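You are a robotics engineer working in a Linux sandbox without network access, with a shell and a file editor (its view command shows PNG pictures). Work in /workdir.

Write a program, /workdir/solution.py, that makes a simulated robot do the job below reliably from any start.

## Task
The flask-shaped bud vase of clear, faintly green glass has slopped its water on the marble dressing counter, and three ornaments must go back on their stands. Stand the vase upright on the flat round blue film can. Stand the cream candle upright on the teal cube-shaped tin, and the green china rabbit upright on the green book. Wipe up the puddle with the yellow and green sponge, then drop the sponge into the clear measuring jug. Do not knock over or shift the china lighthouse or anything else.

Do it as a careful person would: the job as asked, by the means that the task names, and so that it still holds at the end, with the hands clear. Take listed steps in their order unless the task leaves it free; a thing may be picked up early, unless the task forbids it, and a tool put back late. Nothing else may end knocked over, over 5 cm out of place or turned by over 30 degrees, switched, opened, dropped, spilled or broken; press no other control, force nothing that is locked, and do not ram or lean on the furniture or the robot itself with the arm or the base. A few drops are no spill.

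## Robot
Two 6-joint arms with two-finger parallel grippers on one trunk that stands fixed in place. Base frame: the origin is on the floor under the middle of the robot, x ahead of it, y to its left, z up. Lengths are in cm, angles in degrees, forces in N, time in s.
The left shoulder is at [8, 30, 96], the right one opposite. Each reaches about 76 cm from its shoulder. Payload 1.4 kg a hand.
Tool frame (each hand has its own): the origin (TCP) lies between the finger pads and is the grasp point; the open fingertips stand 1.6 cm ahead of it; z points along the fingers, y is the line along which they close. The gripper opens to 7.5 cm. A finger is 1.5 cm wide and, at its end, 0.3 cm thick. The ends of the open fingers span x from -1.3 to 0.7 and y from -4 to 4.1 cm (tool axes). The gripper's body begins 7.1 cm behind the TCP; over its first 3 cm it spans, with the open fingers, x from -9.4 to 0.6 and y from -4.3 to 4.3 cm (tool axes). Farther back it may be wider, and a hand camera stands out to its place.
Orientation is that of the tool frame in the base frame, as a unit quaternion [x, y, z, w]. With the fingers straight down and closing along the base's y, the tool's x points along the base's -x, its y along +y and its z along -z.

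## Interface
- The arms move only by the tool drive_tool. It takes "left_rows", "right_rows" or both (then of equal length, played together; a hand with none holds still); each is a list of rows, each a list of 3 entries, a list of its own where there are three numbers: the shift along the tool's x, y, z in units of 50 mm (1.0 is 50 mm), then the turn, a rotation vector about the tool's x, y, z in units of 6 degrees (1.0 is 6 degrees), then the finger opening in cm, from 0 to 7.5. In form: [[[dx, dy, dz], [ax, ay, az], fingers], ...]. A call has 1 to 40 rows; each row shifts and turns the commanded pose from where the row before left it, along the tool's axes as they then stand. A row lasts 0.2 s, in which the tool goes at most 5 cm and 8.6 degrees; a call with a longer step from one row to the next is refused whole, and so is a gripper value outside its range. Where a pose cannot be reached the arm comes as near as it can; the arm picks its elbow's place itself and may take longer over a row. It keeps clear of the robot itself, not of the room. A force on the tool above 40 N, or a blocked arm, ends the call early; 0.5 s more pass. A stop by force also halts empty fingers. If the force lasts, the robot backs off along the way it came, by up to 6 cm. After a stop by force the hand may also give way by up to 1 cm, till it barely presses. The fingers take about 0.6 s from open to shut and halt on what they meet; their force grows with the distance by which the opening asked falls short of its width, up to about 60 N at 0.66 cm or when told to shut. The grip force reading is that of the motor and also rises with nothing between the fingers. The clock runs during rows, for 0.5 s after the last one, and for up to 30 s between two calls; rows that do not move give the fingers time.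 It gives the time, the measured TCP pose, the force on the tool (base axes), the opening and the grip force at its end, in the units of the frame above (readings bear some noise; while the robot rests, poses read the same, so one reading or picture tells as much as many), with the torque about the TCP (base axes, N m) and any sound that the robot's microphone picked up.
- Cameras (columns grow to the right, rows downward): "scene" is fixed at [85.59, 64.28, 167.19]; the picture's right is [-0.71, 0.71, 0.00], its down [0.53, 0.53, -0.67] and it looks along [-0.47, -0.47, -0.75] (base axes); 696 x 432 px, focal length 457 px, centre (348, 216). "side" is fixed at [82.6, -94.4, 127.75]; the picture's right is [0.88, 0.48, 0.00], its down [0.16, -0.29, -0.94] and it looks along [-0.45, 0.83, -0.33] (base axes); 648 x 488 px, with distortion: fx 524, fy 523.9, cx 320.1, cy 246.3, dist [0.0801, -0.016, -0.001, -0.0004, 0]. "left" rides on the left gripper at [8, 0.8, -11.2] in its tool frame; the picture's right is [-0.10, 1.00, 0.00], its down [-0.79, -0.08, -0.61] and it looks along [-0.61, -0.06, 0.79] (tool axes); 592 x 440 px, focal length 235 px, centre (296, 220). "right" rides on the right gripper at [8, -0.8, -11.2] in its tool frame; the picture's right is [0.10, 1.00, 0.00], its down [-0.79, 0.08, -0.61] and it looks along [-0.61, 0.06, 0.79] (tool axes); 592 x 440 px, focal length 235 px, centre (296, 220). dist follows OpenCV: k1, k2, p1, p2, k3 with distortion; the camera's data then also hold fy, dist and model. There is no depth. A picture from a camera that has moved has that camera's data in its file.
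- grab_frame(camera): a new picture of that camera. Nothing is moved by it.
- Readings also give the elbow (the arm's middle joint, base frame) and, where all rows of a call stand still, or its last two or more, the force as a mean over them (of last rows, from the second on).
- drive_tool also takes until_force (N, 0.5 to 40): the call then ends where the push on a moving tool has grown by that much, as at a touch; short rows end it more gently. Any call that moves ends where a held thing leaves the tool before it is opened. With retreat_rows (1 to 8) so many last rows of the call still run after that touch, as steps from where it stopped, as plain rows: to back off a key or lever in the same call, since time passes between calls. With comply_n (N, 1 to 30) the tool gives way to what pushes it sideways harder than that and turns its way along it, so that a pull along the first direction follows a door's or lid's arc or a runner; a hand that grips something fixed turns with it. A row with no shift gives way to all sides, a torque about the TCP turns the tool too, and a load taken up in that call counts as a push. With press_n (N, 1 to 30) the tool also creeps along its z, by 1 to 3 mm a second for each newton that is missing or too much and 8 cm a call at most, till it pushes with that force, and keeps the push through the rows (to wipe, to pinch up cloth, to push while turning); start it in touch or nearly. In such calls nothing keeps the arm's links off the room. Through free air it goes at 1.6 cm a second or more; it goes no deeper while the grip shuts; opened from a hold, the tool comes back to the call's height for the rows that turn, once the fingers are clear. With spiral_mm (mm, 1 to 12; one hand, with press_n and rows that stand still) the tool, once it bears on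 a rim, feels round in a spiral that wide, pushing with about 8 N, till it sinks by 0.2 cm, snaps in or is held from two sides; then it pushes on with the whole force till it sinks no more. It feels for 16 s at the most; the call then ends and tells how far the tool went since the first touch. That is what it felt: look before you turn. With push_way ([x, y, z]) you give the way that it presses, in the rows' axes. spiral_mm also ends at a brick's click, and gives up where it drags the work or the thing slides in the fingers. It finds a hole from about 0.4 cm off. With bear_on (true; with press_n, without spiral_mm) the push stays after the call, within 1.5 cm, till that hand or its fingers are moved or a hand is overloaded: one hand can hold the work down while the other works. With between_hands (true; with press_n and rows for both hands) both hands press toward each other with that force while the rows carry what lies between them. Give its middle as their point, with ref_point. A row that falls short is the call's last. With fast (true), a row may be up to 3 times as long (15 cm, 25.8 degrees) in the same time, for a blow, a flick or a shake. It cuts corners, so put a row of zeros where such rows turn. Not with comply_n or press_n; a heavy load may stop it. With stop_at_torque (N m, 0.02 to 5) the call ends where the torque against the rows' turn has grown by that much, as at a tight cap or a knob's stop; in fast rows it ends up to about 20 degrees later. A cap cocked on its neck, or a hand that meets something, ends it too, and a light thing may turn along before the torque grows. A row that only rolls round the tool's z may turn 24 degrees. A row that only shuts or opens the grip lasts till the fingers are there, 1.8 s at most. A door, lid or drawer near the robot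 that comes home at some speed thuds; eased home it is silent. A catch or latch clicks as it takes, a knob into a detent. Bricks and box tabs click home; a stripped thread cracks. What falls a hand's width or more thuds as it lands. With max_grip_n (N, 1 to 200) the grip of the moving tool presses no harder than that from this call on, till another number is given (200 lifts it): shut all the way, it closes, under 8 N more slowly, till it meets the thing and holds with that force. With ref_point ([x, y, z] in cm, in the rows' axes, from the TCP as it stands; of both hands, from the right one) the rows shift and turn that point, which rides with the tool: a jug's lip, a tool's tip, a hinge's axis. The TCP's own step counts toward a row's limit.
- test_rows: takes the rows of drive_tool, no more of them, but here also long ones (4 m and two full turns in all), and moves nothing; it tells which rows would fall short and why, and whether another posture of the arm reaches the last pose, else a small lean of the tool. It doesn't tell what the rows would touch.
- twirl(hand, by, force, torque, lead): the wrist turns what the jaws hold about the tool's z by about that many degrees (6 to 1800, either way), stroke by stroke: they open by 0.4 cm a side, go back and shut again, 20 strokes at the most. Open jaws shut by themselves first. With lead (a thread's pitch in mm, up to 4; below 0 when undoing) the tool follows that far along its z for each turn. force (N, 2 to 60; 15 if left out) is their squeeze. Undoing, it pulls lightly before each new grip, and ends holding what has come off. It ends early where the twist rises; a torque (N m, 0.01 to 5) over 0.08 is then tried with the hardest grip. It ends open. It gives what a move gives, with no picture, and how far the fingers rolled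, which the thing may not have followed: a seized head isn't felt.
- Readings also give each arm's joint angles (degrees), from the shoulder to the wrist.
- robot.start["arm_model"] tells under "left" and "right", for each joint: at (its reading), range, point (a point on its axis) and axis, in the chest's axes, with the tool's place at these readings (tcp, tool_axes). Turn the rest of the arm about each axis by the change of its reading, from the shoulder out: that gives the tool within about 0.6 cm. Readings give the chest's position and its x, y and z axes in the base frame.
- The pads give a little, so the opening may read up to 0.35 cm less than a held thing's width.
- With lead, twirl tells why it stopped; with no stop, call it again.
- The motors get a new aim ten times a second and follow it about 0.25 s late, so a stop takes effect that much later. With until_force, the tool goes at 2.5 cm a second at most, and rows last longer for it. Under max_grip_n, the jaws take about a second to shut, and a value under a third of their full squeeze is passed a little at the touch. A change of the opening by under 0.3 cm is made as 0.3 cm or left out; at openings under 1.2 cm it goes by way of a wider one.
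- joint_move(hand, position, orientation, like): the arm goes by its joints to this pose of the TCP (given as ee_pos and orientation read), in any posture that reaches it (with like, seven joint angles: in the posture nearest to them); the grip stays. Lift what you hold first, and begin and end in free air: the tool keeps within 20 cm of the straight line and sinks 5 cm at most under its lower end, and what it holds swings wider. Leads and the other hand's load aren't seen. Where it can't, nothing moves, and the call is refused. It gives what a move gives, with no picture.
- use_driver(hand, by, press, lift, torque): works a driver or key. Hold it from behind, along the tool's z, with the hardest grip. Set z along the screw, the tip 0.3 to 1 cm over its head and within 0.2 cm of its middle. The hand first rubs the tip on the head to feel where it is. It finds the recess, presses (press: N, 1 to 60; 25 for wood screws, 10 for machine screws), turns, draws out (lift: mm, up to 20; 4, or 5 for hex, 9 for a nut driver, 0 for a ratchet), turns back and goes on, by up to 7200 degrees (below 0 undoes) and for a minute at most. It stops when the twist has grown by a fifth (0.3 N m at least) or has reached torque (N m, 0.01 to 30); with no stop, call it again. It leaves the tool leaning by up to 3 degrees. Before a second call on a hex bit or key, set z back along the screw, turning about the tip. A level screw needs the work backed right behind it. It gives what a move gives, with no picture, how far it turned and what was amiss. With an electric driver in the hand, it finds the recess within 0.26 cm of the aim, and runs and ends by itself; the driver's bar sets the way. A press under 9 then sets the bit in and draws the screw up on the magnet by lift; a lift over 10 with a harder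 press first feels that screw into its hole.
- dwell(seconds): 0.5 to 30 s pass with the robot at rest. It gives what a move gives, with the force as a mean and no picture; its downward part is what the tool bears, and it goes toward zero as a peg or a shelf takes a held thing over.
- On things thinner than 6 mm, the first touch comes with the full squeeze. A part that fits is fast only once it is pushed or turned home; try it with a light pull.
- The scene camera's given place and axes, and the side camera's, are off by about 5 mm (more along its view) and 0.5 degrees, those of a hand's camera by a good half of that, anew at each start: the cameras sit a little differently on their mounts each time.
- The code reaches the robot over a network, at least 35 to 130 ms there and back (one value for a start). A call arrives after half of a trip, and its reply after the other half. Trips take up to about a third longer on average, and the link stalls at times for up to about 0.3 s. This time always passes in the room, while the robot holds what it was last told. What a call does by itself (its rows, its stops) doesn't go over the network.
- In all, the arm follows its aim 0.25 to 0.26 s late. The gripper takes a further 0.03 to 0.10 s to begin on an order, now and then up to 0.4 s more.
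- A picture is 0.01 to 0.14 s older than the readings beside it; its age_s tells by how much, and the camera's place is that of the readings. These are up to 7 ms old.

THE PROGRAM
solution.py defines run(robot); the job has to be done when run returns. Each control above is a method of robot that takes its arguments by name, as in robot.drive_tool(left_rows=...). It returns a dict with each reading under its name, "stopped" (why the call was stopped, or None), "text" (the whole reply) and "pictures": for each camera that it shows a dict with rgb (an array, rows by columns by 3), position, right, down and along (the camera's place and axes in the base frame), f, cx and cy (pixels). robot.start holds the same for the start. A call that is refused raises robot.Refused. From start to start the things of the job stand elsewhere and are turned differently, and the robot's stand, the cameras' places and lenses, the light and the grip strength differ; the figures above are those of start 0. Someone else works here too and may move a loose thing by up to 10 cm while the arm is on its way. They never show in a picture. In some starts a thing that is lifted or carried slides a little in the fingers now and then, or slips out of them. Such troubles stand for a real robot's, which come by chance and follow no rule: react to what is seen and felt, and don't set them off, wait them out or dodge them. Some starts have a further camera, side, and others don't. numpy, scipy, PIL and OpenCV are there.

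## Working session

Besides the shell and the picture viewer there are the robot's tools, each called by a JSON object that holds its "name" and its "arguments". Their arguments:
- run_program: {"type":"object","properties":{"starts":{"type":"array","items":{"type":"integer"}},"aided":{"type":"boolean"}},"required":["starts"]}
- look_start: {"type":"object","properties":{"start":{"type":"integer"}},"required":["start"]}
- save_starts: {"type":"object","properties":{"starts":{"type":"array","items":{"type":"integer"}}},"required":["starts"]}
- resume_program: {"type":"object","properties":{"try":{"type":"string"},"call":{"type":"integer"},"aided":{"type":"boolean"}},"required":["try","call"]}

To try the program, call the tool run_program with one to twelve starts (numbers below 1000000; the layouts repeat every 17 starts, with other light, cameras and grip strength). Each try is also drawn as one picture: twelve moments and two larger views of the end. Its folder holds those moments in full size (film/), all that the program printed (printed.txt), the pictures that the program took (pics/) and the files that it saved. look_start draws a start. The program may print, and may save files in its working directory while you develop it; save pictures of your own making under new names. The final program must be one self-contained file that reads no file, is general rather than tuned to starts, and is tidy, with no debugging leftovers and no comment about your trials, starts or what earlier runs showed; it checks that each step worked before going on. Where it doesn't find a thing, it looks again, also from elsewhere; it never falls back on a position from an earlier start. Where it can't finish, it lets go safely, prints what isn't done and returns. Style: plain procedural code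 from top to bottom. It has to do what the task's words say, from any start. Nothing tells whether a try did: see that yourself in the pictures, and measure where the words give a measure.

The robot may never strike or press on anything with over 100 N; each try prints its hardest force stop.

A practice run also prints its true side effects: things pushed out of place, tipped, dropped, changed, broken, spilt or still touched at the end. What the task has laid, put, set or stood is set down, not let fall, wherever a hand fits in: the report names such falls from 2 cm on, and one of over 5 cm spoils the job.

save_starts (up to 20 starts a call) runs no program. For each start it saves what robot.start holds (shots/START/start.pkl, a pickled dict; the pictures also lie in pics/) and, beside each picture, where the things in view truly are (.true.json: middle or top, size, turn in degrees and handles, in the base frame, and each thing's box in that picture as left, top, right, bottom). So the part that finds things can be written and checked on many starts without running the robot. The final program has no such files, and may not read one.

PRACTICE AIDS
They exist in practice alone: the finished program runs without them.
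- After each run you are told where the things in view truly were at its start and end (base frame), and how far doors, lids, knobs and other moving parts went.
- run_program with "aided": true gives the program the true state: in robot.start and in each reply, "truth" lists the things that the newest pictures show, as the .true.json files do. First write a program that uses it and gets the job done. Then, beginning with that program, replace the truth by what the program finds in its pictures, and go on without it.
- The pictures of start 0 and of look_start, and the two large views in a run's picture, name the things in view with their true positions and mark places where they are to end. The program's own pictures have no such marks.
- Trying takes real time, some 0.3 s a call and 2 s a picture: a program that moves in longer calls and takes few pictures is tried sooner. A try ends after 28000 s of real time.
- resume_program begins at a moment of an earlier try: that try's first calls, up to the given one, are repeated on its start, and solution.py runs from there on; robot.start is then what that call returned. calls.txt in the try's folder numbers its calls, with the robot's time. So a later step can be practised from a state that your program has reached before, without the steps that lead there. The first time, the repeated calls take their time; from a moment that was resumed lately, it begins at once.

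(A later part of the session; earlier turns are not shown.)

```bash
cd /workdir && cp dev/final_v2.py solution.py && K=20 python3 dev/resid.py view/resid.png '027_*'; for d in runs/027_*; do echo $d; sed -n '/PLAN sponge/,$p' $d/notes.txt | grep -E "wipe|water left|wiped|lean|FAIL|stopped" | sed -E 's/ (book|can|tin|rabb|vase|cand|ligh|jug):[0-9.]+(\[[^]]*\])?//g' | cut -c1-130; done
```

```text
runs/027_start100005
[210]   look lescsi  spon:0.9[,0.4,0.3,-0.4] | [0.  0.6 0.5] [-0.4  0.3  0.8] lean 3
[210]    wipe cost 0.3 [51.1  8.9 81. ] [4.8 4.6 0. ] 3
[214]   look lescsi  spon:0.9[,0.2,-0.3,-0.1] | [-0.3  0.3  0.5] [-0.8  1.1  1.3] lean 2
[214]    wipe cost 0.0 [51.1  8.9 81. ] [4.8 4.6 0. ] 3
[222]    wiped [50.5   6.32 82.84] w 3.46 g 8.9 F [-3.5, 8.6, 10.8] true [51.3, 6.9, 82.6] tilt None foot 84.7
[223]    wipe cost 0.0 [51.1  8.9 81. ] [4.8 4.6 0. ] 3
[228]   look lescsi  spon:0.9[,0.6,-0.1,-0.3] | [-0.3  0.3  0.6] [-0.2  0.7  1.3] lean 3
[228]    wipe cost 0.0 [51.1  8.9 81. ] [4.8 4.6 0. ] 3
[234]    wiped [54.42 12.63 82.91] w 3.49 g 9.7 F [4.5, -4.9, 4.6] true [54.8, 11.8, 82.6] tilt None foot 84.4
[243]   look lescsi  spon:0.9[,0.7,-0.,-0.3] | [-0.3  0.2  0.5] [0.6 1.1 0.8] lean 2
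[243]    water left 0.0 seen 1.00
[247]   look lescsi  spon:0.9[0.7,0.3,0.2] | [ 0.1 -0.1  0.3] [ 0.3 -0.6  0.2] lean 47
[251]   look lescsi  spon:0.8[0.7,0.3,0.2] | [ 0.  -0.1  0.2] [ 0.  -1.8  0.1] lean 44
[255]   look lescsi  spon:0.7[0.7,0.3,0.4] | [-0.1 -0.1 -0.1] [-0.2 -3.   0.3] lean 43
runs/027_start170007
[169]   look lescsi  spon:0.8[,0.3,-0.4,-0.8] | [-0.1 -0.6  0.8] [ 2.6  0.5 -0.7] lean 4
[169]    wipe cost 3.0 [41.1  9.1 81. ] [4.3 4.1 0. ] 3
[173]   look lescsi  spon:0.8[,0.4,-0.4,-0.8] | [-0.5 -0.7  0.9] [ 3.6 -0.2 -0.7] lean 4
[173]    wipe cost 3.1 [41.1  9.1 81. ] [4.3 4.1 0. ] 3
[180]    wiped [38.73  4.35 82.89] w 3.87 g 8.8 F [-3.2, 7.2, 6.7] true [38.5, 5.7, 82.6] tilt None foot 84.3
[182]    wipe cost 3.1 [41.1  9.1 81. ] [4.3 4.1 0. ] 3
[187]   look lescsi  spon:0.9[,0.4,-0.4,-0.6] | [-0.  -0.7  0.1] [ 1.  -1.  -0.3] lean 3
[187]    wipe cost 2.5 [41.1  9.1 81. ] [4.3 4.1 0. ] 3
[195]    wiped [44.33 11.98 84.03] w 3.86 g 8.2 F [3.0, -4.7, 4.8] true [43.9, 12.7, 82.7] tilt None foot 84.7
[204]   look lescsi  spon:0.9[,0.5,-0.4,-0.6] | [-0.2 -0.7  0.6] [1.2 0.2 0. ] lean 5
[204]    water left 0.0 seen 1.00
[208]   look lescsi  spon:0.8[,0.4,-0.1,-0.1] | [-0.2 -0.1  0.3] [-0.5  1.2 -1.8] lean 82
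[212]   look lescsi  spon:1.0[,0.3,-0.2,-0.,] | [-0.1 -0.1  0.3] [-0.4 -1.  -0.5] lean 84
[216]   look lescsi  spon:0.6[,0.3,-0.1,0.,] | [-0.1 -0.   0.5] [-0.3 -1.5 -0.2] lean 81
runs/027_start92
[169]   look lescsi  spon:0.7[,0.1,-0.2,-0.5] | [-0.3 -0.2  0.7] [ 1.8 -0.1 -0.4] lean 3
[169]    wipe cost 2.2 [40.9  9.1 81. ] [4.1 4.1 0. ] 3
[173]   look lescsi  spon:0.7[,0.2,-0.3,-0.3] | [-0.6 -0.3  0.6] [ 2.5  0.1 -0.8] lean 2
[173]    wipe cost 2.2 [40.9  9.1 81. ] [4.1 4.1 0. ] 3
[180]    wiped [38.55  4.46 83.34] w 3.56 g 9.1 F [-4.2, 7.6, 6.8] true [38.7, 5.8, 82.6] tilt None foot 84.3
[182]    wipe cost 2.5 [40.9  9.1 81. ] [4.1 4.1 0. ] 3
[187]   look lescsi  spon:0.7[,0.1,-0.3,-0.,] | [-0.1 -0.3  0.1] [ 0.3 -1.  -0.2] lean 2
[187]    wipe cost 2.0 [40.9  9.1 81. ] [4.1 4.1 0. ] 3
[194]    wiped [43.62 12.57 84.18] w 3.56 g 8.0 F [4.7, -5.0, 5.4] true [43.7, 13.1, 82.7] tilt None foot 84.7
[203]   look lescsi  spon:0.7[,0.3,-0.4,0.1] | [-0.2 -0.5  0. ] [-0.5 -2.   0. ] lean 4
[203]    water left 0.0 seen 1.00
[207]   look lescsi  spon:0.7[,0.4,-0.4,0.3] | [-0.6 -0.4  0. ] [-0.7  0.5  0.2] lean 83
[211]   look lescsi  spon:0.6[,0.4,-0.3,0.3] | [-0.6 -0.4  0. ] [-0.8  2.2  0.2] lean 83
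[215]   look lescsi  spon:0.4[,0.3,-0.3,0.2] | [-0.7 -0.4  0.1] [-1.   2.9  0.3] lean 83
runs/027_start94
[178]   look lescsi  spon:0.8[-1.,,0.1,-0.6] | [0.8 0.5 0.6] [ 1.1  0.4 -0.8] lean 2
[178]    wipe cost 3.8 [50.   9.4 81. ] [4.3 4.4 0. ] 3
[184]   look lescsi  spon:0.9[-0.9,0.3,-0.5] | [ 1.2 -0.1  0.5] [-0.1  0.2 -0.5] lean 1
[184]    wipe cost 3.7 [50.   9.4 81. ] [4.3 4.4 0. ] 3
[190]    wiped [48.71  7.29 82.32] w 3.9 g 5.9 F [2.8, 5.3, 10.2] true [51.1, 8.1, 82.6] tilt None foot 84.4
[191]    wipe cost 3.2 [50.   9.4 81. ] [4.3 4.4 0. ] 3
[195]   look lescsi  spon:0.9[-0.9,0.2,-0.6] | [1.1 0.  0.3] [ 0.5  0.1 -0.6] lean 2
[195]    wipe cost 1.9 [50.   9.4 81. ] [4.3 4.4 0. ] 3
[201]    wiped [52.48 11.91 82.37] w 3.85 g 8.6 F [6.9, -5.0, 4.7] true [54.2, 10.7, 82.6] tilt None foot 84.4
[209]   look lescsi  spon:0.9[-0.7,-0.,-0.3] | [ 0.7 -0.6  0. ] [ 1.4  1.1 -1. ] lean 4
[209]    water left 0.0 seen 1.00
[213]   look lescsi  spon:0.8[-0.3,-0.2,0.3] | [ 0.2 -0.4 -0.6] [ 1.9 -2.1 -1.3] lean 55
[217]   look lescsi  spon:0.7[-0.3,-0.4,0.4] | [ 0.2 -0.3 -0.6] [ 1.9 -2.6 -1.1] lean 50
[222]   look lescsi  spon:0.5[-0.4,-0.3,0.2] | [ 0.2 -0.3 -0.6] [ 1.8 -3.1 -1. ] lean 50
```

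View /workdir/view/resid.png

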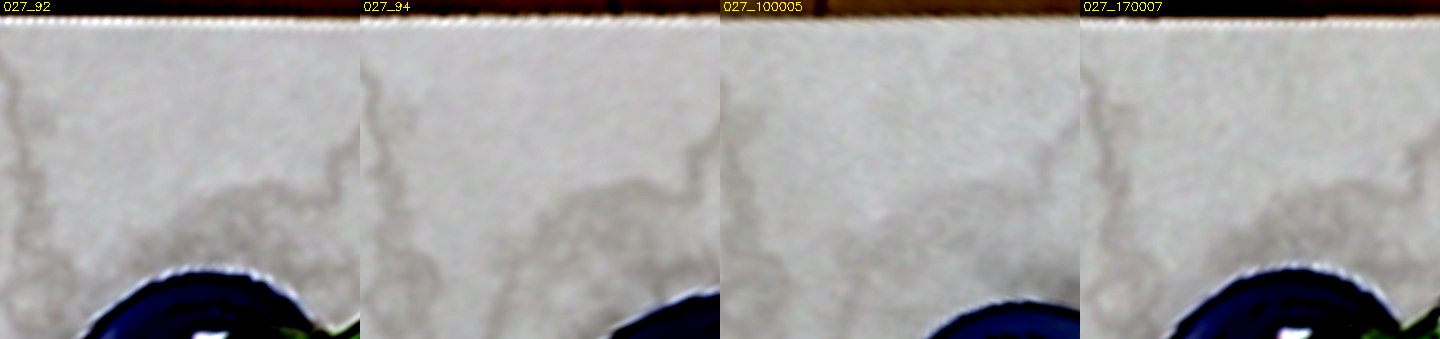

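```bash
cd /workdir && cp dev/final.py dev/final_v3.py && rm -rf src_v3 && cp -r src src_v3 && cp dev/final_v3.py solution.py && python3 -c "import ast;ast.parse(open('solution.py').read())" && grep -c -E "DBG|note\(|tell\(|truth|open\(" solution.py; awk 'length>120' solution.py | wc -l
```

```text
0
0
```

{"name": "run_program", "arguments": {"starts": [103,104,105,106,107,108,109,110,111,112,113,114]}}

```text
start 103: the program ran to its end; ended at 315 s after 232 calls; force stops 0; side effects: none; picture: runs/028_start103/film.png
truly, at the start (base frame, cm): green glass bud vase middle [62.8, 2.9, 87.5], turned 178.0 degrees; film can middle [64.0, 22.4, 82.0], turned -86.0 degrees; pillar candle middle [47.4, -9.1, 86.0], turned -34.0 degrees; tea tin middle [62.4, -24.4, 85.0], turned -19.0 degrees; china rabbit middle [50.5, -22.8, 86.0], turned 142.0 degrees; book middle [52.7, -42.3, 82.3], turned 152.0 degrees; sponge middle [49.0, 28.6, 82.7]; measuring jug middle [56.4, 49.3, 88.3], turned 32.0 degrees; china lighthouse middle [59.3, -11.1, 87.3], turned 136.0 degrees; photo scanner scan key middle [75.0, -21.0, 86.4], slid to -0.0 (shut 0.0, open 0.4); mounted photo middle [75.5, -36.0, 81.1], turned -93.0 degrees; penlight battery middle [77.0, 29.8, 82.1], turned 0.0 degrees; penlight battery middle [77.0, 33.8, 82.1], turned 0.0 degrees; battery tray middle [77.0, 36.0, 81.6], turned -90.0 degrees; penlight battery middle [77.0, 37.8, 82.1], turned 0.0 degrees; penny coin middle [58.0, 64.0, 81.5], turned -78.0 degrees
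truly, at the end (base frame, cm): green glass bud vase middle [64.5, 22.5, 89.4], turned 178.0 degrees; film can middle [64.0, 22.4, 82.0], turned -86.0 degrees; pillar candle middle [62.9, -24.4, 94.0], turned -33.0 degrees; tea tin middle [62.4, -24.4, 85.0], turned -19.0 degrees; china rabbit middle [52.8, -43.5, 88.5], turned 122.0 degrees; book middle [52.7, -42.3, 82.3], turned 152.0 degrees; sponge middle [55.3, 47.9, 86.1]; measuring jug middle [56.4, 49.3, 88.3], turned 32.0 degrees; china lighthouse middle [59.3, -11.1, 87.3], turned 136.0 degrees
truly, parts that move: photo scanner scan key slides from 0 (shut) to 4 (open) mm: -0 at the start, -0 to -0 on the way, -0 at the end; keepsakes top drawer slides from 0 (shut) to 360 (open) mm: 0 at the start, 0 to 0 on the way, 0 at the end; photo scanner lamp carriage slides from 0 (shut) to 230 (open) mm: 0 at the start, 0 to 0 on the way, 0 at the end; photo scanner lid turns from 0 (shut) to 100 (open) degrees: -0 at the start, -0 to -0 on the way, -0 at the end; moisture meter power key slides from 0 (shut) to 4 (open) mm: -0 at the start, -0 to -0 on the way, -0 at the end; packing top drawer slides from 0 (shut) to 360 (open) mm: 0 at the start, 0 to 0 on the way, 0 at the end
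All done.

start 104: the program ran to its end; ended at 310 s after 227 calls; force stops 0; side effects: none; picture: runs/028_start104/film.png
truly, at the start (base frame, cm): green glass bud vase middle [50.5, -9.3, 87.5], turned 105.0 degrees; film can middle [65.0, 12.0, 82.0], turned 0.0 degrees; pillar candle middle [48.7, -21.7, 86.0], turned -167.0 degrees; tea tin middle [60.6, -28.0, 85.0], turned 149.0 degrees; china rabbit middle [46.6, -30.7, 86.0], turned -160.0 degrees; book middle [52.6, -55.3, 82.3], turned 151.0 degrees; sponge middle [53.3, 25.1, 82.7]; measuring jug middle [55.3, 44.1, 88.3], turned -9.0 degrees; china lighthouse middle [60.5, -6.2, 87.3], turned -174.0 degrees; penny coin middle [58.0, 59.0, 81.5], turned -78.0 degrees; photo scanner scan key middle [75.0, -26.0, 86.4], slid to -0.0 (shut 0.0, open 0.4); penlight battery middle [77.0, 28.8, 82.1], turned 0.0 degrees; penlight battery middle [77.0, 32.8, 82.1], turned 0.0 degrees; nickel coin middle [62.6, 59.2, 81.5], turned 8.0 degrees; battery tray middle [77.0, 31.0, 81.6], turned -90.0 degrees; penlight battery middle [77.0, 24.8, 82.1], turned 0.0 degrees
truly, at the end (base frame, cm): green glass bud vase middle [65.9, 12.1, 89.4], turned 105.0 degrees; film can middle [65.0, 12.0, 82.0], turned 0.0 degrees; pillar candle middle [60.9, -28.2, 94.0], turned -115.0 degrees; tea tin middle [60.6, -28.0, 85.0], turned 149.0 degrees; china rabbit middle [53.0, -55.4, 88.5], turned -160.0 degrees; book middle [52.6, -55.3, 82.3], turned 151.0 degrees; sponge middle [54.3, 44.3, 86.0]; measuring jug middle [55.3, 44.1, 88.3], turned -9.0 degrees; china lighthouse middle [60.5, -6.2, 87.3], turned -174.0 degrees
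truly, parts that move: photo scanner scan key slides from 0 (shut) to 4 (open) mm: -0 at the start, -0 to -0 on the way, -0 at the end; keepsakes top drawer slides from 0 (shut) to 360 (open) mm: 0 at the start, 0 to 0 on the way, 0 at the end; photo scanner lamp carriage slides from 0 (shut) to 230 (open) mm: 0 at the start, 0 to 0 on the way, 0 at the end; photo scanner lid turns from 0 (shut) to 100 (open) degrees: -0 at the start, -0 to -0 on the way, -0 at the end; packing top drawer slides from 0 (shut) to 360 (open) mm: 0 at the start, 0 to 0 on the way, 0 at the end; moisture meter power key slides from 0 (shut) to 4 (open) mm: -0 at the start, -0 to -0 on the way, -0 at the end
All done.

start 105: the program ran to its end; ended at 350 s after 247 calls; force stops 0; side effects: none; picture: runs/028_start105/film.png
truly, at the start (base frame, cm): green glass bud vase middle [48.6, -2.3, 87.5], turned -137.0 degrees; film can middle [60.0, 17.0, 82.0], turned 0.0 degrees; pillar candle middle [46.8, -14.8, 86.0], turned -149.0 degrees; tea tin middle [56.6, -25.5, 85.0], turned -112.0 degrees; china rabbit middle [44.3, -31.6, 86.0], turned -172.0 degrees; book middle [50.3, -52.8, 82.3], turned 118.0 degrees; sponge middle [41.9, 26.2, 82.7]; measuring jug middle [52.1, 41.3, 88.3], turned -7.0 degrees; china lighthouse middle [62.1, -3.7, 87.3], turned -39.0 degrees; photo scanner scan key middle [70.0, -21.0, 86.4], slid to -0.0 (shut 0.0, open 0.4); mounted photo middle [70.5, -36.0, 81.1], turned -93.0 degrees; mounted photo middle [70.0, -52.0, 81.1], turned -87.0 degrees; keepsakes top drawer middle [59.8, -2.5, 66.6], slid to 0.0 (shut 0.0, open 36.0); penny coin middle [53.0, 64.0, 81.5], turned -78.0 degrees; moisture meter power key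 middle [51.8, -70.2, 84.2], slid to -0.0 (shut 0.0, open 0.4); penlight battery middle [72.0, 29.8, 82.1], turned 0.0 degrees
truly, at the end (base frame, cm): green glass bud vase middle [60.6, 17.3, 89.4], turned -136.0 degrees; film can middle [60.0, 17.0, 82.0], turned 0.0 degrees; pillar candle middle [57.1, -25.6, 94.0], turned -148.0 degrees; tea tin middle [56.6, -25.5, 85.0], turned -112.0 degrees; china rabbit middle [50.1, -52.7, 88.5], turned -172.0 degrees; book middle [50.3, -52.8, 82.3], turned 117.0 degrees; sponge middle [50.1, 42.0, 86.2]; measuring jug middle [52.1, 41.3, 88.3], turned -7.0 degrees; china lighthouse middle [62.1, -3.7, 87.3], turned -39.0 degrees
truly, parts that move: photo scanner scan key slides from 0 (shut) to 4 (open) mm: -0 at the start, -0 to -0 on the way, -0 at the end; keepsakes top drawer slides from 0 (shut) to 360 (open) mm: 0 at the start, 0 to 0 on the way, 0 at the end; moisture meter power key slides from 0 (shut) to 4 (open) mm: -0 at the start, -0 to -0 on the way, -0 at the end; photo scanner lamp carriage slides from 0 (shut) to 230 (open) mm: 0 at the start, 0 to 0 on the way, 0 at the end; photo scanner lid turns from 0 (shut) to 100 (open) degrees: -0 at the start, -0 to -0 on the way, -0 at the end; packing top drawer slides from 0 (shut) to 360 (open) mm: 0 at the start, 0 to 0 on the way, 0 at the end
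All done.

start 106: the program ran to its end; ended at 320 s after 238 calls; force stops 0; side effects: none; picture: runs/028_start106/film.png
truly, at the start (base frame, cm): green glass bud vase middle [55.6, 0.4, 87.5], turned -51.0 degrees; film can middle [58.5, 21.2, 82.0], turned -175.0 degrees; pillar candle middle [43.1, -5.9, 86.0], turned -29.0 degrees; tea tin middle [61.0, -23.0, 85.0], turned 0.0 degrees; china rabbit middle [50.1, -23.1, 86.0], turned 81.0 degrees; book middle [51.0, -46.9, 82.3], turned -82.0 degrees; sponge middle [44.8, 30.5, 82.7]; measuring jug middle [53.9, 48.2, 88.3], turned -152.0 degrees; china lighthouse middle [54.2, -10.5, 87.3], turned -1.0 degrees; photo scanner scan key middle [70.0, -21.0, 86.4], slid to -0.0 (shut 0.0, open 0.4); mounted photo middle [70.5, -36.0, 81.1], turned -93.0 degrees; penlight battery middle [72.0, 29.8, 82.1], turned 0.0 degrees; penlight battery middle [72.0, 33.8, 82.1], turned 0.0 degrees; battery tray middle [72.0, 36.0, 81.6], turned -90.0 degrees; penlight battery middle [72.0, 37.8, 82.1], turned 0.0 degrees; penlight battery middle [72.0, 41.8, 82.1], turned 0.0 degrees
truly, at the end (base frame, cm): green glass bud vase middle [59.0, 21.3, 89.4], turned -52.0 degrees; film can middle [58.5, 21.2, 82.0], turned -175.0 degrees; pillar candle middle [61.8, -23.0, 94.0], turned -34.0 degrees; tea tin middle [61.0, -23.0, 85.0], turned 0.0 degrees; china rabbit middle [51.0, -47.2, 88.5], turned 82.0 degrees; book middle [51.0, -46.9, 82.3], turned -82.0 degrees; sponge middle [54.3, 48.2, 86.2]; measuring jug middle [53.9, 48.2, 88.3], turned -151.0 degrees; china lighthouse middle [54.2, -10.5, 87.3], turned -1.0 degrees
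truly, parts that move: photo scanner scan key slides from 0 (shut) to 4 (open) mm: -0 at the start, -0 to -0 on the way, -0 at the end; photo scanner lamp carriage slides from 0 (shut) to 230 (open) mm: 0 at the start, 0 to 0 on the way, 0 at the end; keepsakes top drawer slides from 0 (shut) to 360 (open) mm: 0 at the start, 0 to 0 on the way, 0 at the end; photo scanner lid turns from 0 (shut) to 100 (open) degrees: -0 at the start, -0 to -0 on the way, -0 at the end; hair dryer switch turns from 0 (shut) to 100 (open) degrees: 0 at the start, 0 to 0 on the way, 0 at the end; packing top drawer slides from 0 (shut) to 360 (open) mm: 0 at the start, 0 to 0 on the way, 0 at the end
All done.

start 107: the program ran to its end; ended at 306 s after 234 calls; force stops 0; side effects: none; picture: runs/028_start107/film.png
truly, at the start (base frame, cm): green glass bud vase middle [54.3, -1.0, 87.5], turned 16.0 degrees; film can middle [59.3, 19.7, 82.0], turned 95.0 degrees; pillar candle middle [43.6, -2.5, 86.0], turned 167.0 degrees; tea tin middle [59.5, -23.2, 85.0], turned 95.0 degrees; china rabbit middle [43.7, -16.6, 86.0], turned 126.0 degrees; book middle [52.7, -40.0, 82.3], turned -51.0 degrees; sponge middle [42.6, 21.3, 82.7]; measuring jug middle [57.2, 50.2, 88.3], turned 3.0 degrees; china lighthouse middle [57.7, -11.3, 87.3], turned -173.0 degrees; photo scanner scan key middle [70.0, -21.0, 86.4], slid to -0.0 (shut 0.0, open 0.4); mounted photo middle [70.5, -36.0, 81.1], turned -93.0 degrees; penlight battery middle [72.0, 29.8, 82.1], turned 0.0 degrees; penlight battery middle [72.0, 33.8, 82.1], turned 0.0 degrees; battery tray middle [72.0, 36.0, 81.6], turned -90.0 degrees; penlight battery middle [72.0, 37.8, 82.1], turned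 0.0 degrees; penlight battery middle [72.0, 41.8, 82.1], turned 0.0 degrees
truly, at the end (base frame, cm): green glass bud vase middle [59.9, 19.7, 89.4], turned 16.0 degrees; film can middle [59.3, 19.7, 82.0], turned 95.0 degrees; pillar candle middle [60.2, -23.2, 94.0], turned 167.0 degrees; tea tin middle [59.5, -23.2, 85.0], turned 95.0 degrees; china rabbit middle [52.9, -40.5, 88.5], turned 116.0 degrees; book middle [52.7, -40.0, 82.3], turned -51.0 degrees; sponge middle [55.9, 50.3, 85.9]; measuring jug middle [57.2, 50.2, 88.3], turned 3.0 degrees; china lighthouse middle [57.7, -11.3, 87.3], turned -173.0 degrees
truly, parts that move: photo scanner scan key slides from 0 (shut) to 4 (open) mm: -0 at the start, -0 to -0 on the way, -0 at the end; keepsakes top drawer slides from 0 (shut) to 360 (open) mm: 0 at the start, 0 to 0 on the way, 0 at the end; photo scanner lamp carriage slides from 0 (shut) to 230 (open) mm: 0 at the start, 0 to 0 on the way, 0 at the end; photo scanner lid turns from 0 (shut) to 100 (open) degrees: -0 at the start, -0 to -0 on the way, -0 at the end; keepsakes second drawer slides from 0 (shut) to 360 (open) mm: 0 at the start, 0 to 0 on the way, 0 at the end; packing top drawer slides from 0 (shut) to 360 (open) mm: 0 at the start, 0 to 0 on the way, 0 at the end; hair dryer switch turns from 0 (shut) to 100 (open) degrees: 0 at the start, 0 to 0 on the way, 0 at the end
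All done.

start 108: the program ran to its end; ended at 311 s after 226 calls; force stops 0; side effects: none; picture: runs/028_start108/film.png
truly, at the start (base frame, cm): green glass bud vase middle [46.8, -3.2, 87.5], turned 150.0 degrees; film can middle [60.0, 17.0, 82.0], turned 0.0 degrees; pillar candle middle [41.6, -14.2, 86.0], turned 8.0 degrees; tea tin middle [60.8, -20.3, 85.0], turned 82.0 degrees; china rabbit middle [49.9, -21.6, 86.0], turned -101.0 degrees; book middle [51.0, -50.7, 82.3], turned -73.0 degrees; sponge middle [46.2, 31.1, 82.7]; measuring jug middle [48.4, 48.5, 88.3], turned 75.0 degrees; china lighthouse middle [57.7, -7.2, 87.3], turned -90.0 degrees; photo scanner scan key middle [70.0, -21.0, 86.4], slid to -0.0 (shut 0.0, open 0.4); mounted photo middle [70.5, -36.0, 81.1], turned -93.0 degrees; penlight battery middle [72.0, 29.8, 82.1], turned 0.0 degrees; penlight battery middle [72.0, 33.8, 82.1], turned 0.0 degrees; battery tray middle [72.0, 36.0, 81.6], turned -90.0 degrees; penlight battery middle [72.0, 37.8, 82.1], turned 0.0 degrees; penlight battery middle [72.0, 41.8, 82.1], turned 0.0 degrees
truly, at the end (base frame, cm): green glass bud vase middle [60.7, 16.8, 89.4], turned 149.0 degrees; film can middle [60.0, 17.0, 82.0], turned 0.0 degrees; pillar candle middle [61.7, -20.3, 94.0], turned 7.0 degrees; tea tin middle [60.8, -20.3, 85.0], turned 83.0 degrees; china rabbit middle [49.6, -51.1, 88.5], turned -101.0 degrees; book middle [51.0, -50.7, 82.3], turned -73.0 degrees; sponge middle [48.8, 47.5, 86.2]; measuring jug middle [48.4, 48.5, 88.3], turned 75.0 degrees; china lighthouse middle [57.7, -7.2, 87.3], turned -90.0 degrees
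truly, parts that move: photo scanner scan key slides from 0 (shut) to 4 (open) mm: -0 at the start, -0 to -0 on the way, -0 at the end; keepsakes top drawer slides from 0 (shut) to 360 (open) mm: 0 at the start, 0 to 0 on the way, 0 at the end; photo scanner lamp carriage slides from 0 (shut) to 230 (open) mm: 0 at the start, 0 to 0 on the way, 0 at the end; photo scanner lid turns from 0 (shut) to 100 (open) degrees: -0 at the start, -0 to -0 on the way, -0 at the end; moisture meter power key slides from 0 (shut) to 4 (open) mm: -0 at the start, -0 to -0 on the way, -0 at the end; packing top drawer slides from 0 (shut) to 360 (open) mm: 0 at the start, 0 to 0 on the way, 0 at the end; keepsakes second drawer slides from 0 (shut) to 360 (open) mm: 0 at the start, 0 to 0 on the way, 0 at the end
All done.

start 109: the program ran to its end; ended at 289 s after 223 calls; force stops 0; side effects: none; picture: runs/028_start109/film.png
truly, at the start (base frame, cm): green glass bud vase middle [54.4, -12.8, 87.5], turned 109.0 degrees; film can middle [53.9, 9.9, 82.0], turned 178.0 degrees; pillar candle middle [40.9, -9.8, 86.0], turned -97.0 degrees; tea tin middle [52.9, -30.4, 85.0], turned 170.0 degrees; china rabbit middle [40.2, -26.8, 86.0], turned -159.0 degrees; book middle [48.4, -49.6, 82.3], turned 48.0 degrees; sponge middle [41.6, 24.3, 82.7]; measuring jug middle [42.2, 48.4, 88.3], turned 144.0 degrees; china lighthouse middle [56.2, -3.2, 87.3], turned 168.0 degrees; penlight battery middle [67.0, 29.8, 82.1], turned 0.0 degrees; penlight battery middle [67.0, 33.8, 82.1], turned 0.0 degrees; battery tray middle [67.0, 36.0, 81.6], turned -90.0 degrees; penlight battery middle [67.0, 37.8, 82.1], turned 0.0 degrees; penlight battery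 middle [67.0, 41.8, 82.1], turned 0.0 degrees; certificate card middle [66.0, 15.0, 81.2], turned -86.0 degrees; certificate card middle [66.0, 15.0, 81.1], turned -90.0 degrees
truly, at the end (base frame, cm): green glass bud vase middle [54.5, 11.0, 89.4], turned 129.0 degrees; film can middle [53.9, 9.9, 82.0], turned 177.0 degrees; pillar candle middle [53.4, -30.6, 94.0], turned -97.0 degrees; tea tin middle [52.9, -30.4, 85.0], turned 170.0 degrees; china rabbit middle [48.3, -49.8, 88.5], turned -159.0 degrees; book middle [48.4, -49.6, 82.3], turned 48.0 degrees; sponge middle [43.3, 48.0, 86.2]; measuring jug middle [42.2, 48.4, 88.3], turned 144.0 degrees; china lighthouse middle [56.2, -3.2, 87.3], turned 168.0 degrees
truly, parts that move: photo scanner scan key slides from 0 (shut) to 4 (open) mm: -0 at the start, -0 to -0 on the way, -0 at the end; photo scanner lamp carriage slides from 0 (shut) to 230 (open) mm: 0 at the start, 0 to 0 on the way, 0 at the end; keepsakes top drawer slides from 0 (shut) to 360 (open) mm: 0 at the start, 0 to 0 on the way, 0 at the end; photo scanner lid turns from 0 (shut) to 100 (open) degrees: -0 at the start, -0 to -0 on the way, -0 at the end; hair dryer switch turns from 0 (shut) to 100 (open) degrees: 0 at the start, 0 to 0 on the way, 0 at the end; packing top drawer slides from 0 (shut) to 360 (open) mm: 0 at the start, 0 to 0 on the way, 0 at the end; moisture meter power key slides from 0 (shut) to 4 (open) mm: -0 at the start, -0 to -0 on the way, -0 at the end
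All done.

start 110: the program ran to its end; ended at 301 s after 225 calls; force stops 0; side effects: none; picture: runs/028_start110/film.png
truly, at the start (base frame, cm): green glass bud vase middle [59.9, 0.8, 87.5], turned -5.0 degrees; film can middle [59.1, 15.4, 82.0], turned 86.0 degrees; pillar candle middle [44.1, -5.6, 86.0], turned 166.0 degrees; tea tin middle [59.1, -20.5, 85.0], turned -2.0 degrees; china rabbit middle [47.4, -22.4, 86.0], turned -25.0 degrees; book middle [46.7, -50.8, 82.3], turned -52.0 degrees; sponge middle [45.1, 31.9, 82.7]; measuring jug middle [52.1, 46.5, 88.3], turned 174.0 degrees; china lighthouse middle [53.4, -11.3, 87.3], turned 87.0 degrees; photo scanner scan key middle [70.0, -21.0, 86.4], slid to -0.0 (shut 0.0, open 0.4); mounted photo middle [70.5, -36.0, 81.1], turned -93.0 degrees; penlight battery middle [72.0, 29.8, 82.1], turned 0.0 degrees; penlight battery middle [72.0, 33.8, 82.1], turned 0.0 degrees; battery tray middle [72.0, 36.0, 81.6], turned -90.0 degrees; penlight battery middle [72.0, 37.8, 82.1], turned 0.0 degrees; penlight battery middle [72.0, 41.8, 82.1], turned 0.0 degrees
truly, at the end (base frame, cm): green glass bud vase middle [59.8, 15.5, 89.4], turned -4.0 degrees; film can middle [59.1, 15.4, 82.0], turned 86.0 degrees; pillar candle middle [60.3, -20.5, 94.0], turned 166.0 degrees; tea tin middle [59.1, -20.5, 85.0], turned -2.0 degrees; china rabbit middle [46.3, -50.7, 88.5], turned -26.0 degrees; book middle [46.7, -50.8, 82.3], turned -52.0 degrees; sponge middle [53.3, 46.6, 86.2]; measuring jug middle [52.1, 46.5, 88.3], turned 174.0 degrees; china lighthouse middle [53.4, -11.3, 87.3], turned 87.0 degrees
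truly, parts that move: photo scanner scan key slides from 0 (shut) to 4 (open) mm: -0 at the start, -0 to -0 on the way, -0 at the end; photo scanner lamp carriage slides from 0 (shut) to 230 (open) mm: 0 at the start, 0 to 0 on the way, 0 at the end; keepsakes top drawer slides from 0 (shut) to 360 (open) mm: 0 at the start, 0 to 0 on the way, 0 at the end; photo scanner lid turns from 0 (shut) to 100 (open) degrees: -0 at the start, -0 to -0 on the way, -0 at the end; moisture meter power key slides from 0 (shut) to 4 (open) mm: -0 at the start, -0 to -0 on the way, -0 at the end; packing top drawer slides from 0 (shut) to 360 (open) mm: 0 at the start, 0 to 0 on the way, 0 at the end
All done.

start 111: the program ran to its end; ended at 318 s after 236 calls; force stops 0; side effects: none; picture: runs/028_start111/film.png
truly, at the start (base frame, cm): green glass bud vase middle [65.2, 4.8, 87.5], turned -107.0 degrees; film can middle [65.0, 17.0, 82.0], turned 0.0 degrees; pillar candle middle [50.1, -10.7, 86.0], turned 80.0 degrees; tea tin middle [62.8, -22.9, 85.0], turned 108.0 degrees; china rabbit middle [51.2, -24.9, 86.0], turned -67.0 degrees; book middle [55.7, -43.4, 82.3], turned -40.0 degrees; sponge middle [49.5, 25.0, 82.7]; measuring jug middle [58.7, 46.3, 88.3], turned 88.0 degrees; china lighthouse middle [59.1, -10.5, 87.3], turned 160.0 degrees; photo scanner scan key middle [75.0, -21.0, 86.4], slid to -0.0 (shut 0.0, open 0.4); mounted photo middle [75.5, -36.0, 81.1], turned -93.0 degrees; penlight battery middle [77.0, 29.8, 82.1], turned 0.0 degrees; penlight battery middle [77.0, 33.8, 82.1], turned 0.0 degrees; battery tray middle [77.0, 36.0, 81.6], turned -90.0 degrees; penlight battery middle [77.0, 37.8, 82.1], turned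 0.0 degrees; penny coin middle [58.0, 64.0, 81.5], turned -78.0 degrees
truly, at the end (base frame, cm): green glass bud vase middle [65.6, 16.9, 89.4], turned -107.0 degrees; film can middle [65.0, 17.0, 82.0], turned 0.0 degrees; pillar candle middle [62.9, -23.1, 94.0], turned 81.0 degrees; tea tin middle [62.8, -22.9, 85.0], turned 108.0 degrees; china rabbit middle [55.1, -43.4, 88.5], turned -77.0 degrees; book middle [55.7, -43.4, 82.3], turned -40.0 degrees; sponge middle [59.0, 44.8, 85.9]; measuring jug middle [58.8, 46.3, 88.3], turned 89.0 degrees; china lighthouse middle [59.1, -10.5, 87.3], turned 160.0 degrees
truly, parts that move: photo scanner scan key slides from 0 (shut) to 4 (open) mm: -0 at the start, -0 to -0 on the way, -0 at the end; keepsakes top drawer slides from 0 (shut) to 360 (open) mm: 0 at the start, 0 to 0 on the way, 0 at the end; photo scanner lamp carriage slides from 0 (shut) to 230 (open) mm: 0 at the start, 0 to 0 on the way, 0 at the end; photo scanner lid turns from 0 (shut) to 100 (open) degrees: -0 at the start, -0 to -0 on the way, -0 at the end; moisture meter power key slides from 0 (shut) to 4 (open) mm: -0 at the start, -0 to -0 on the way, -0 at the end; packing top drawer slides from 0 (shut) to 360 (open) mm: 0 at the start, 0 to 0 on the way, 0 at the end
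All done.

start 112: the program ran to its end; ended at 348 s after 274 calls; force stops 0; side effects: none; picture: runs/028_start112/film.png
truly, at the start (base frame, cm): green glass bud vase middle [65.2, -11.5, 87.5], turned 173.0 degrees; film can middle [65.0, 17.0, 82.0], turned 0.0 degrees; pillar candle middle [52.5, -4.1, 86.0], turned -54.0 degrees; tea tin middle [66.0, -23.0, 85.0], turned 0.0 degrees; china rabbit middle [56.0, -19.9, 86.0], turned 175.0 degrees; book middle [57.6, -42.4, 82.3], turned 23.0 degrees; sponge middle [50.0, 21.0, 82.7]; measuring jug middle [53.3, 38.5, 88.3], turned -110.0 degrees; china lighthouse middle [67.5, -0.2, 87.3], turned 92.0 degrees; photo scanner scan key middle [75.0, -21.0, 86.4], slid to -0.0 (shut 0.0, open 0.4); mounted photo middle [75.5, -36.0, 81.1], turned -93.0 degrees; mounted photo middle [75.0, -52.0, 81.1], turned -87.0 degrees; keepsakes top drawer middle [64.8, -2.5, 66.6], slid to 0.0 (shut 0.0, open 36.0); moisture meter power key middle [56.8, -70.2, 84.2], slid to -0.0 (shut 0.0, open 0.4); moisture meter middle [58.0, -70.0, 82.4], turned -82.0 degrees; penny coin middle [58.0, 64.0, 81.5], turned -78.0 degrees
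truly, at the end (base frame, cm): green glass bud vase middle [65.8, 17.1, 89.4], turned -134.0 degrees; film can middle [65.0, 17.0, 82.0], turned 0.0 degrees; pillar candle middle [66.7, -23.1, 94.0], turned -59.0 degrees; tea tin middle [66.0, -23.0, 85.0], turned 0.0 degrees; china rabbit middle [57.6, -42.3, 88.5], turned 173.0 degrees; book middle [57.6, -42.4, 82.3], turned 23.0 degrees; sponge middle [53.7, 39.6, 86.2]; measuring jug middle [53.3, 38.5, 88.3], turned -110.0 degrees; china lighthouse middle [67.5, -0.2, 87.3], turned 92.0 degrees
truly, parts that move: photo scanner scan key slides from 0 (shut) to 4 (open) mm: -0 at the start, -0 to -0 on the way, -0 at the end; keepsakes top drawer slides from 0 (shut) to 360 (open) mm: 0 at the start, 0 to 0 on the way, 0 at the end; moisture meter power key slides from 0 (shut) to 4 (open) mm: -0 at the start, -0 to -0 on the way, -0 at the end; photo scanner lamp carriage slides from 0 (shut) to 230 (open) mm: 0 at the start, 0 to 0 on the way, 0 at the end; photo scanner lid turns from 0 (shut) to 100 (open) degrees: -0 at the start, -0 to -0 on the way, -0 at the end; hair dryer switch turns from 0 (shut) to 100 (open) degrees: 0 at the start, 0 to 0 on the way, 0 at the end; packing top drawer slides from 0 (shut) to 360 (open) mm: 0 at the start, 0 to 0 on the way, 0 at the end
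All done.

start 113: the program ran to its end; ended at 316 s after 234 calls; force stops 0; side effects: none; picture: runs/028_start113/film.png
truly, at the start (base frame, cm): green glass bud vase middle [62.0, 5.4, 87.5], turned 93.0 degrees; film can middle [65.0, 17.0, 82.0], turned 0.0 degrees; pillar candle middle [54.6, -2.9, 86.0], turned 168.0 degrees; tea tin middle [63.0, -23.3, 85.0], turned 158.0 degrees; china rabbit middle [48.7, -21.5, 86.0], turned 84.0 degrees; book middle [57.8, -50.1, 82.3], turned -24.0 degrees; sponge middle [50.4, 25.2, 82.7]; measuring jug middle [54.5, 50.9, 88.3], turned 90.0 degrees; china lighthouse middle [63.4, -10.6, 87.3], turned 81.0 degrees; photo scanner scan key middle [75.0, -21.0, 86.4], slid to -0.0 (shut 0.0, open 0.4); mounted photo middle [75.5, -36.0, 81.1], turned -93.0 degrees; penlight battery middle [77.0, 29.8, 82.1], turned 0.0 degrees; penlight battery middle [77.0, 33.8, 82.1], turned 0.0 degrees; battery tray middle [77.0, 36.0, 81.6], turned -90.0 degrees; penlight battery middle [77.0, 37.8, 82.1], turned 0.0 degrees; penlight battery middle [77.0, 41.8, 82.1], turned 0.0 degrees
truly, at the end (base frame, cm): green glass bud vase middle [65.5, 16.9, 89.4], turned 103.0 degrees; film can middle [65.0, 17.0, 82.0], turned 0.0 degrees; pillar candle middle [63.3, -23.4, 94.0], turned 168.0 degrees; tea tin middle [63.0, -23.3, 85.0], turned 158.0 degrees; china rabbit middle [57.7, -50.5, 88.5], turned 75.0 degrees; book middle [57.8, -50.1, 82.3], turned -24.0 degrees; sponge middle [54.4, 49.9, 86.3]; measuring jug middle [54.5, 50.9, 88.3], turned 90.0 degrees; china lighthouse middle [63.4, -10.6, 87.3], turned 81.0 degrees
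truly, parts that move: photo scanner scan key slides from 0 (shut) to 4 (open) mm: -0 at the start, -0 to -0 on the way, -0 at the end; keepsakes top drawer slides from 0 (shut) to 360 (open) mm: 0 at the start, 0 to 0 on the way, 0 at the end; photo scanner lamp carriage slides from 0 (shut) to 230 (open) mm: 0 at the start, 0 to 0 on the way, 0 at the end; photo scanner lid turns from 0 (shut) to 100 (open) degrees: -0 at the start, -0 to -0 on the way, -0 at the end; hair dryer switch turns from 0 (shut) to 100 (open) degrees: 0 at the start, 0 to 0 on the way, 0 at the end; packing top drawer slides from 0 (shut) to 360 (open) mm: 0 at the start, 0 to 0 on the way, 0 at the end; moisture meter power key slides from 0 (shut) to 4 (open) mm: -0 at the start, -0 to -0 on the way, -0 at the end
All done.

start 114: the program ran to its end; ended at 316 s after 233 calls; force stops 0; side effects: none; picture: runs/028_start114/film.png
truly, at the start (base frame, cm): green glass bud vase middle [47.2, 3.1, 87.5], turned -52.0 degrees; film can middle [60.0, 22.0, 82.0], turned 0.0 degrees; pillar candle middle [42.1, -11.9, 86.0], turned 178.0 degrees; tea tin middle [59.6, -15.7, 85.0], turned -76.0 degrees; china rabbit middle [46.2, -19.1, 86.0], turned 88.0 degrees; book middle [52.2, -42.1, 82.3], turned -88.0 degrees; sponge middle [48.2, 28.7, 82.7]; measuring jug middle [48.3, 56.1, 88.3], turned 169.0 degrees; china lighthouse middle [61.3, 1.3, 87.3], turned -165.0 degrees; mounted photo middle [70.5, -31.0, 81.1], turned -93.0 degrees; photo scanner scan key middle [70.0, -16.0, 86.4], slid to -0.0 (shut 0.0, open 0.4); penlight battery middle [72.0, 34.8, 82.1], turned 0.0 degrees; certificate card middle [71.0, 20.0, 81.2], turned -86.0 degrees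; certificate card middle [71.0, 20.0, 81.1], turned -90.0 degrees; penlight battery middle [72.0, 38.8, 82.1], turned 0.0 degrees; mounted photo middle [70.0, -47.0, 81.1], turned -87.0 degrees
truly, at the end (base frame, cm): green glass bud vase middle [61.1, 22.4, 89.4], turned -65.0 degrees; film can middle [60.0, 22.0, 82.0], turned 0.0 degrees; pillar candle middle [59.8, -15.6, 94.0], turned -141.0 degrees; tea tin middle [59.6, -15.7, 85.0], turned -76.0 degrees; china rabbit middle [52.2, -42.7, 88.5], turned 87.0 degrees; book middle [52.2, -42.1, 82.3], turned -88.0 degrees; sponge middle [48.6, 55.9, 86.2]; measuring jug middle [48.3, 56.1, 88.3], turned 169.0 degrees; china lighthouse middle [61.3, 1.3, 87.3], turned -165.0 degrees
truly, parts that move: photo scanner scan key slides from 0 (shut) to 4 (open) mm: -0 at the start, -0 to -0 on the way, -0 at the end; keepsakes top drawer slides from 0 (shut) to 360 (open) mm: 0 at the start, 0 to 0 on the way, 0 at the end; photo scanner lamp carriage slides from 0 (shut) to 230 (open) mm: 0 at the start, 0 to 0 on the way, 0 at the end; photo scanner lid turns from 0 (shut) to 100 (open) degrees: -0 at the start, -0 to -0 on the way, -0 at the end; packing top drawer slides from 0 (shut) to 360 (open) mm: 0 at the start, 0 to 0 on the way, 0 at the end
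All done.
```

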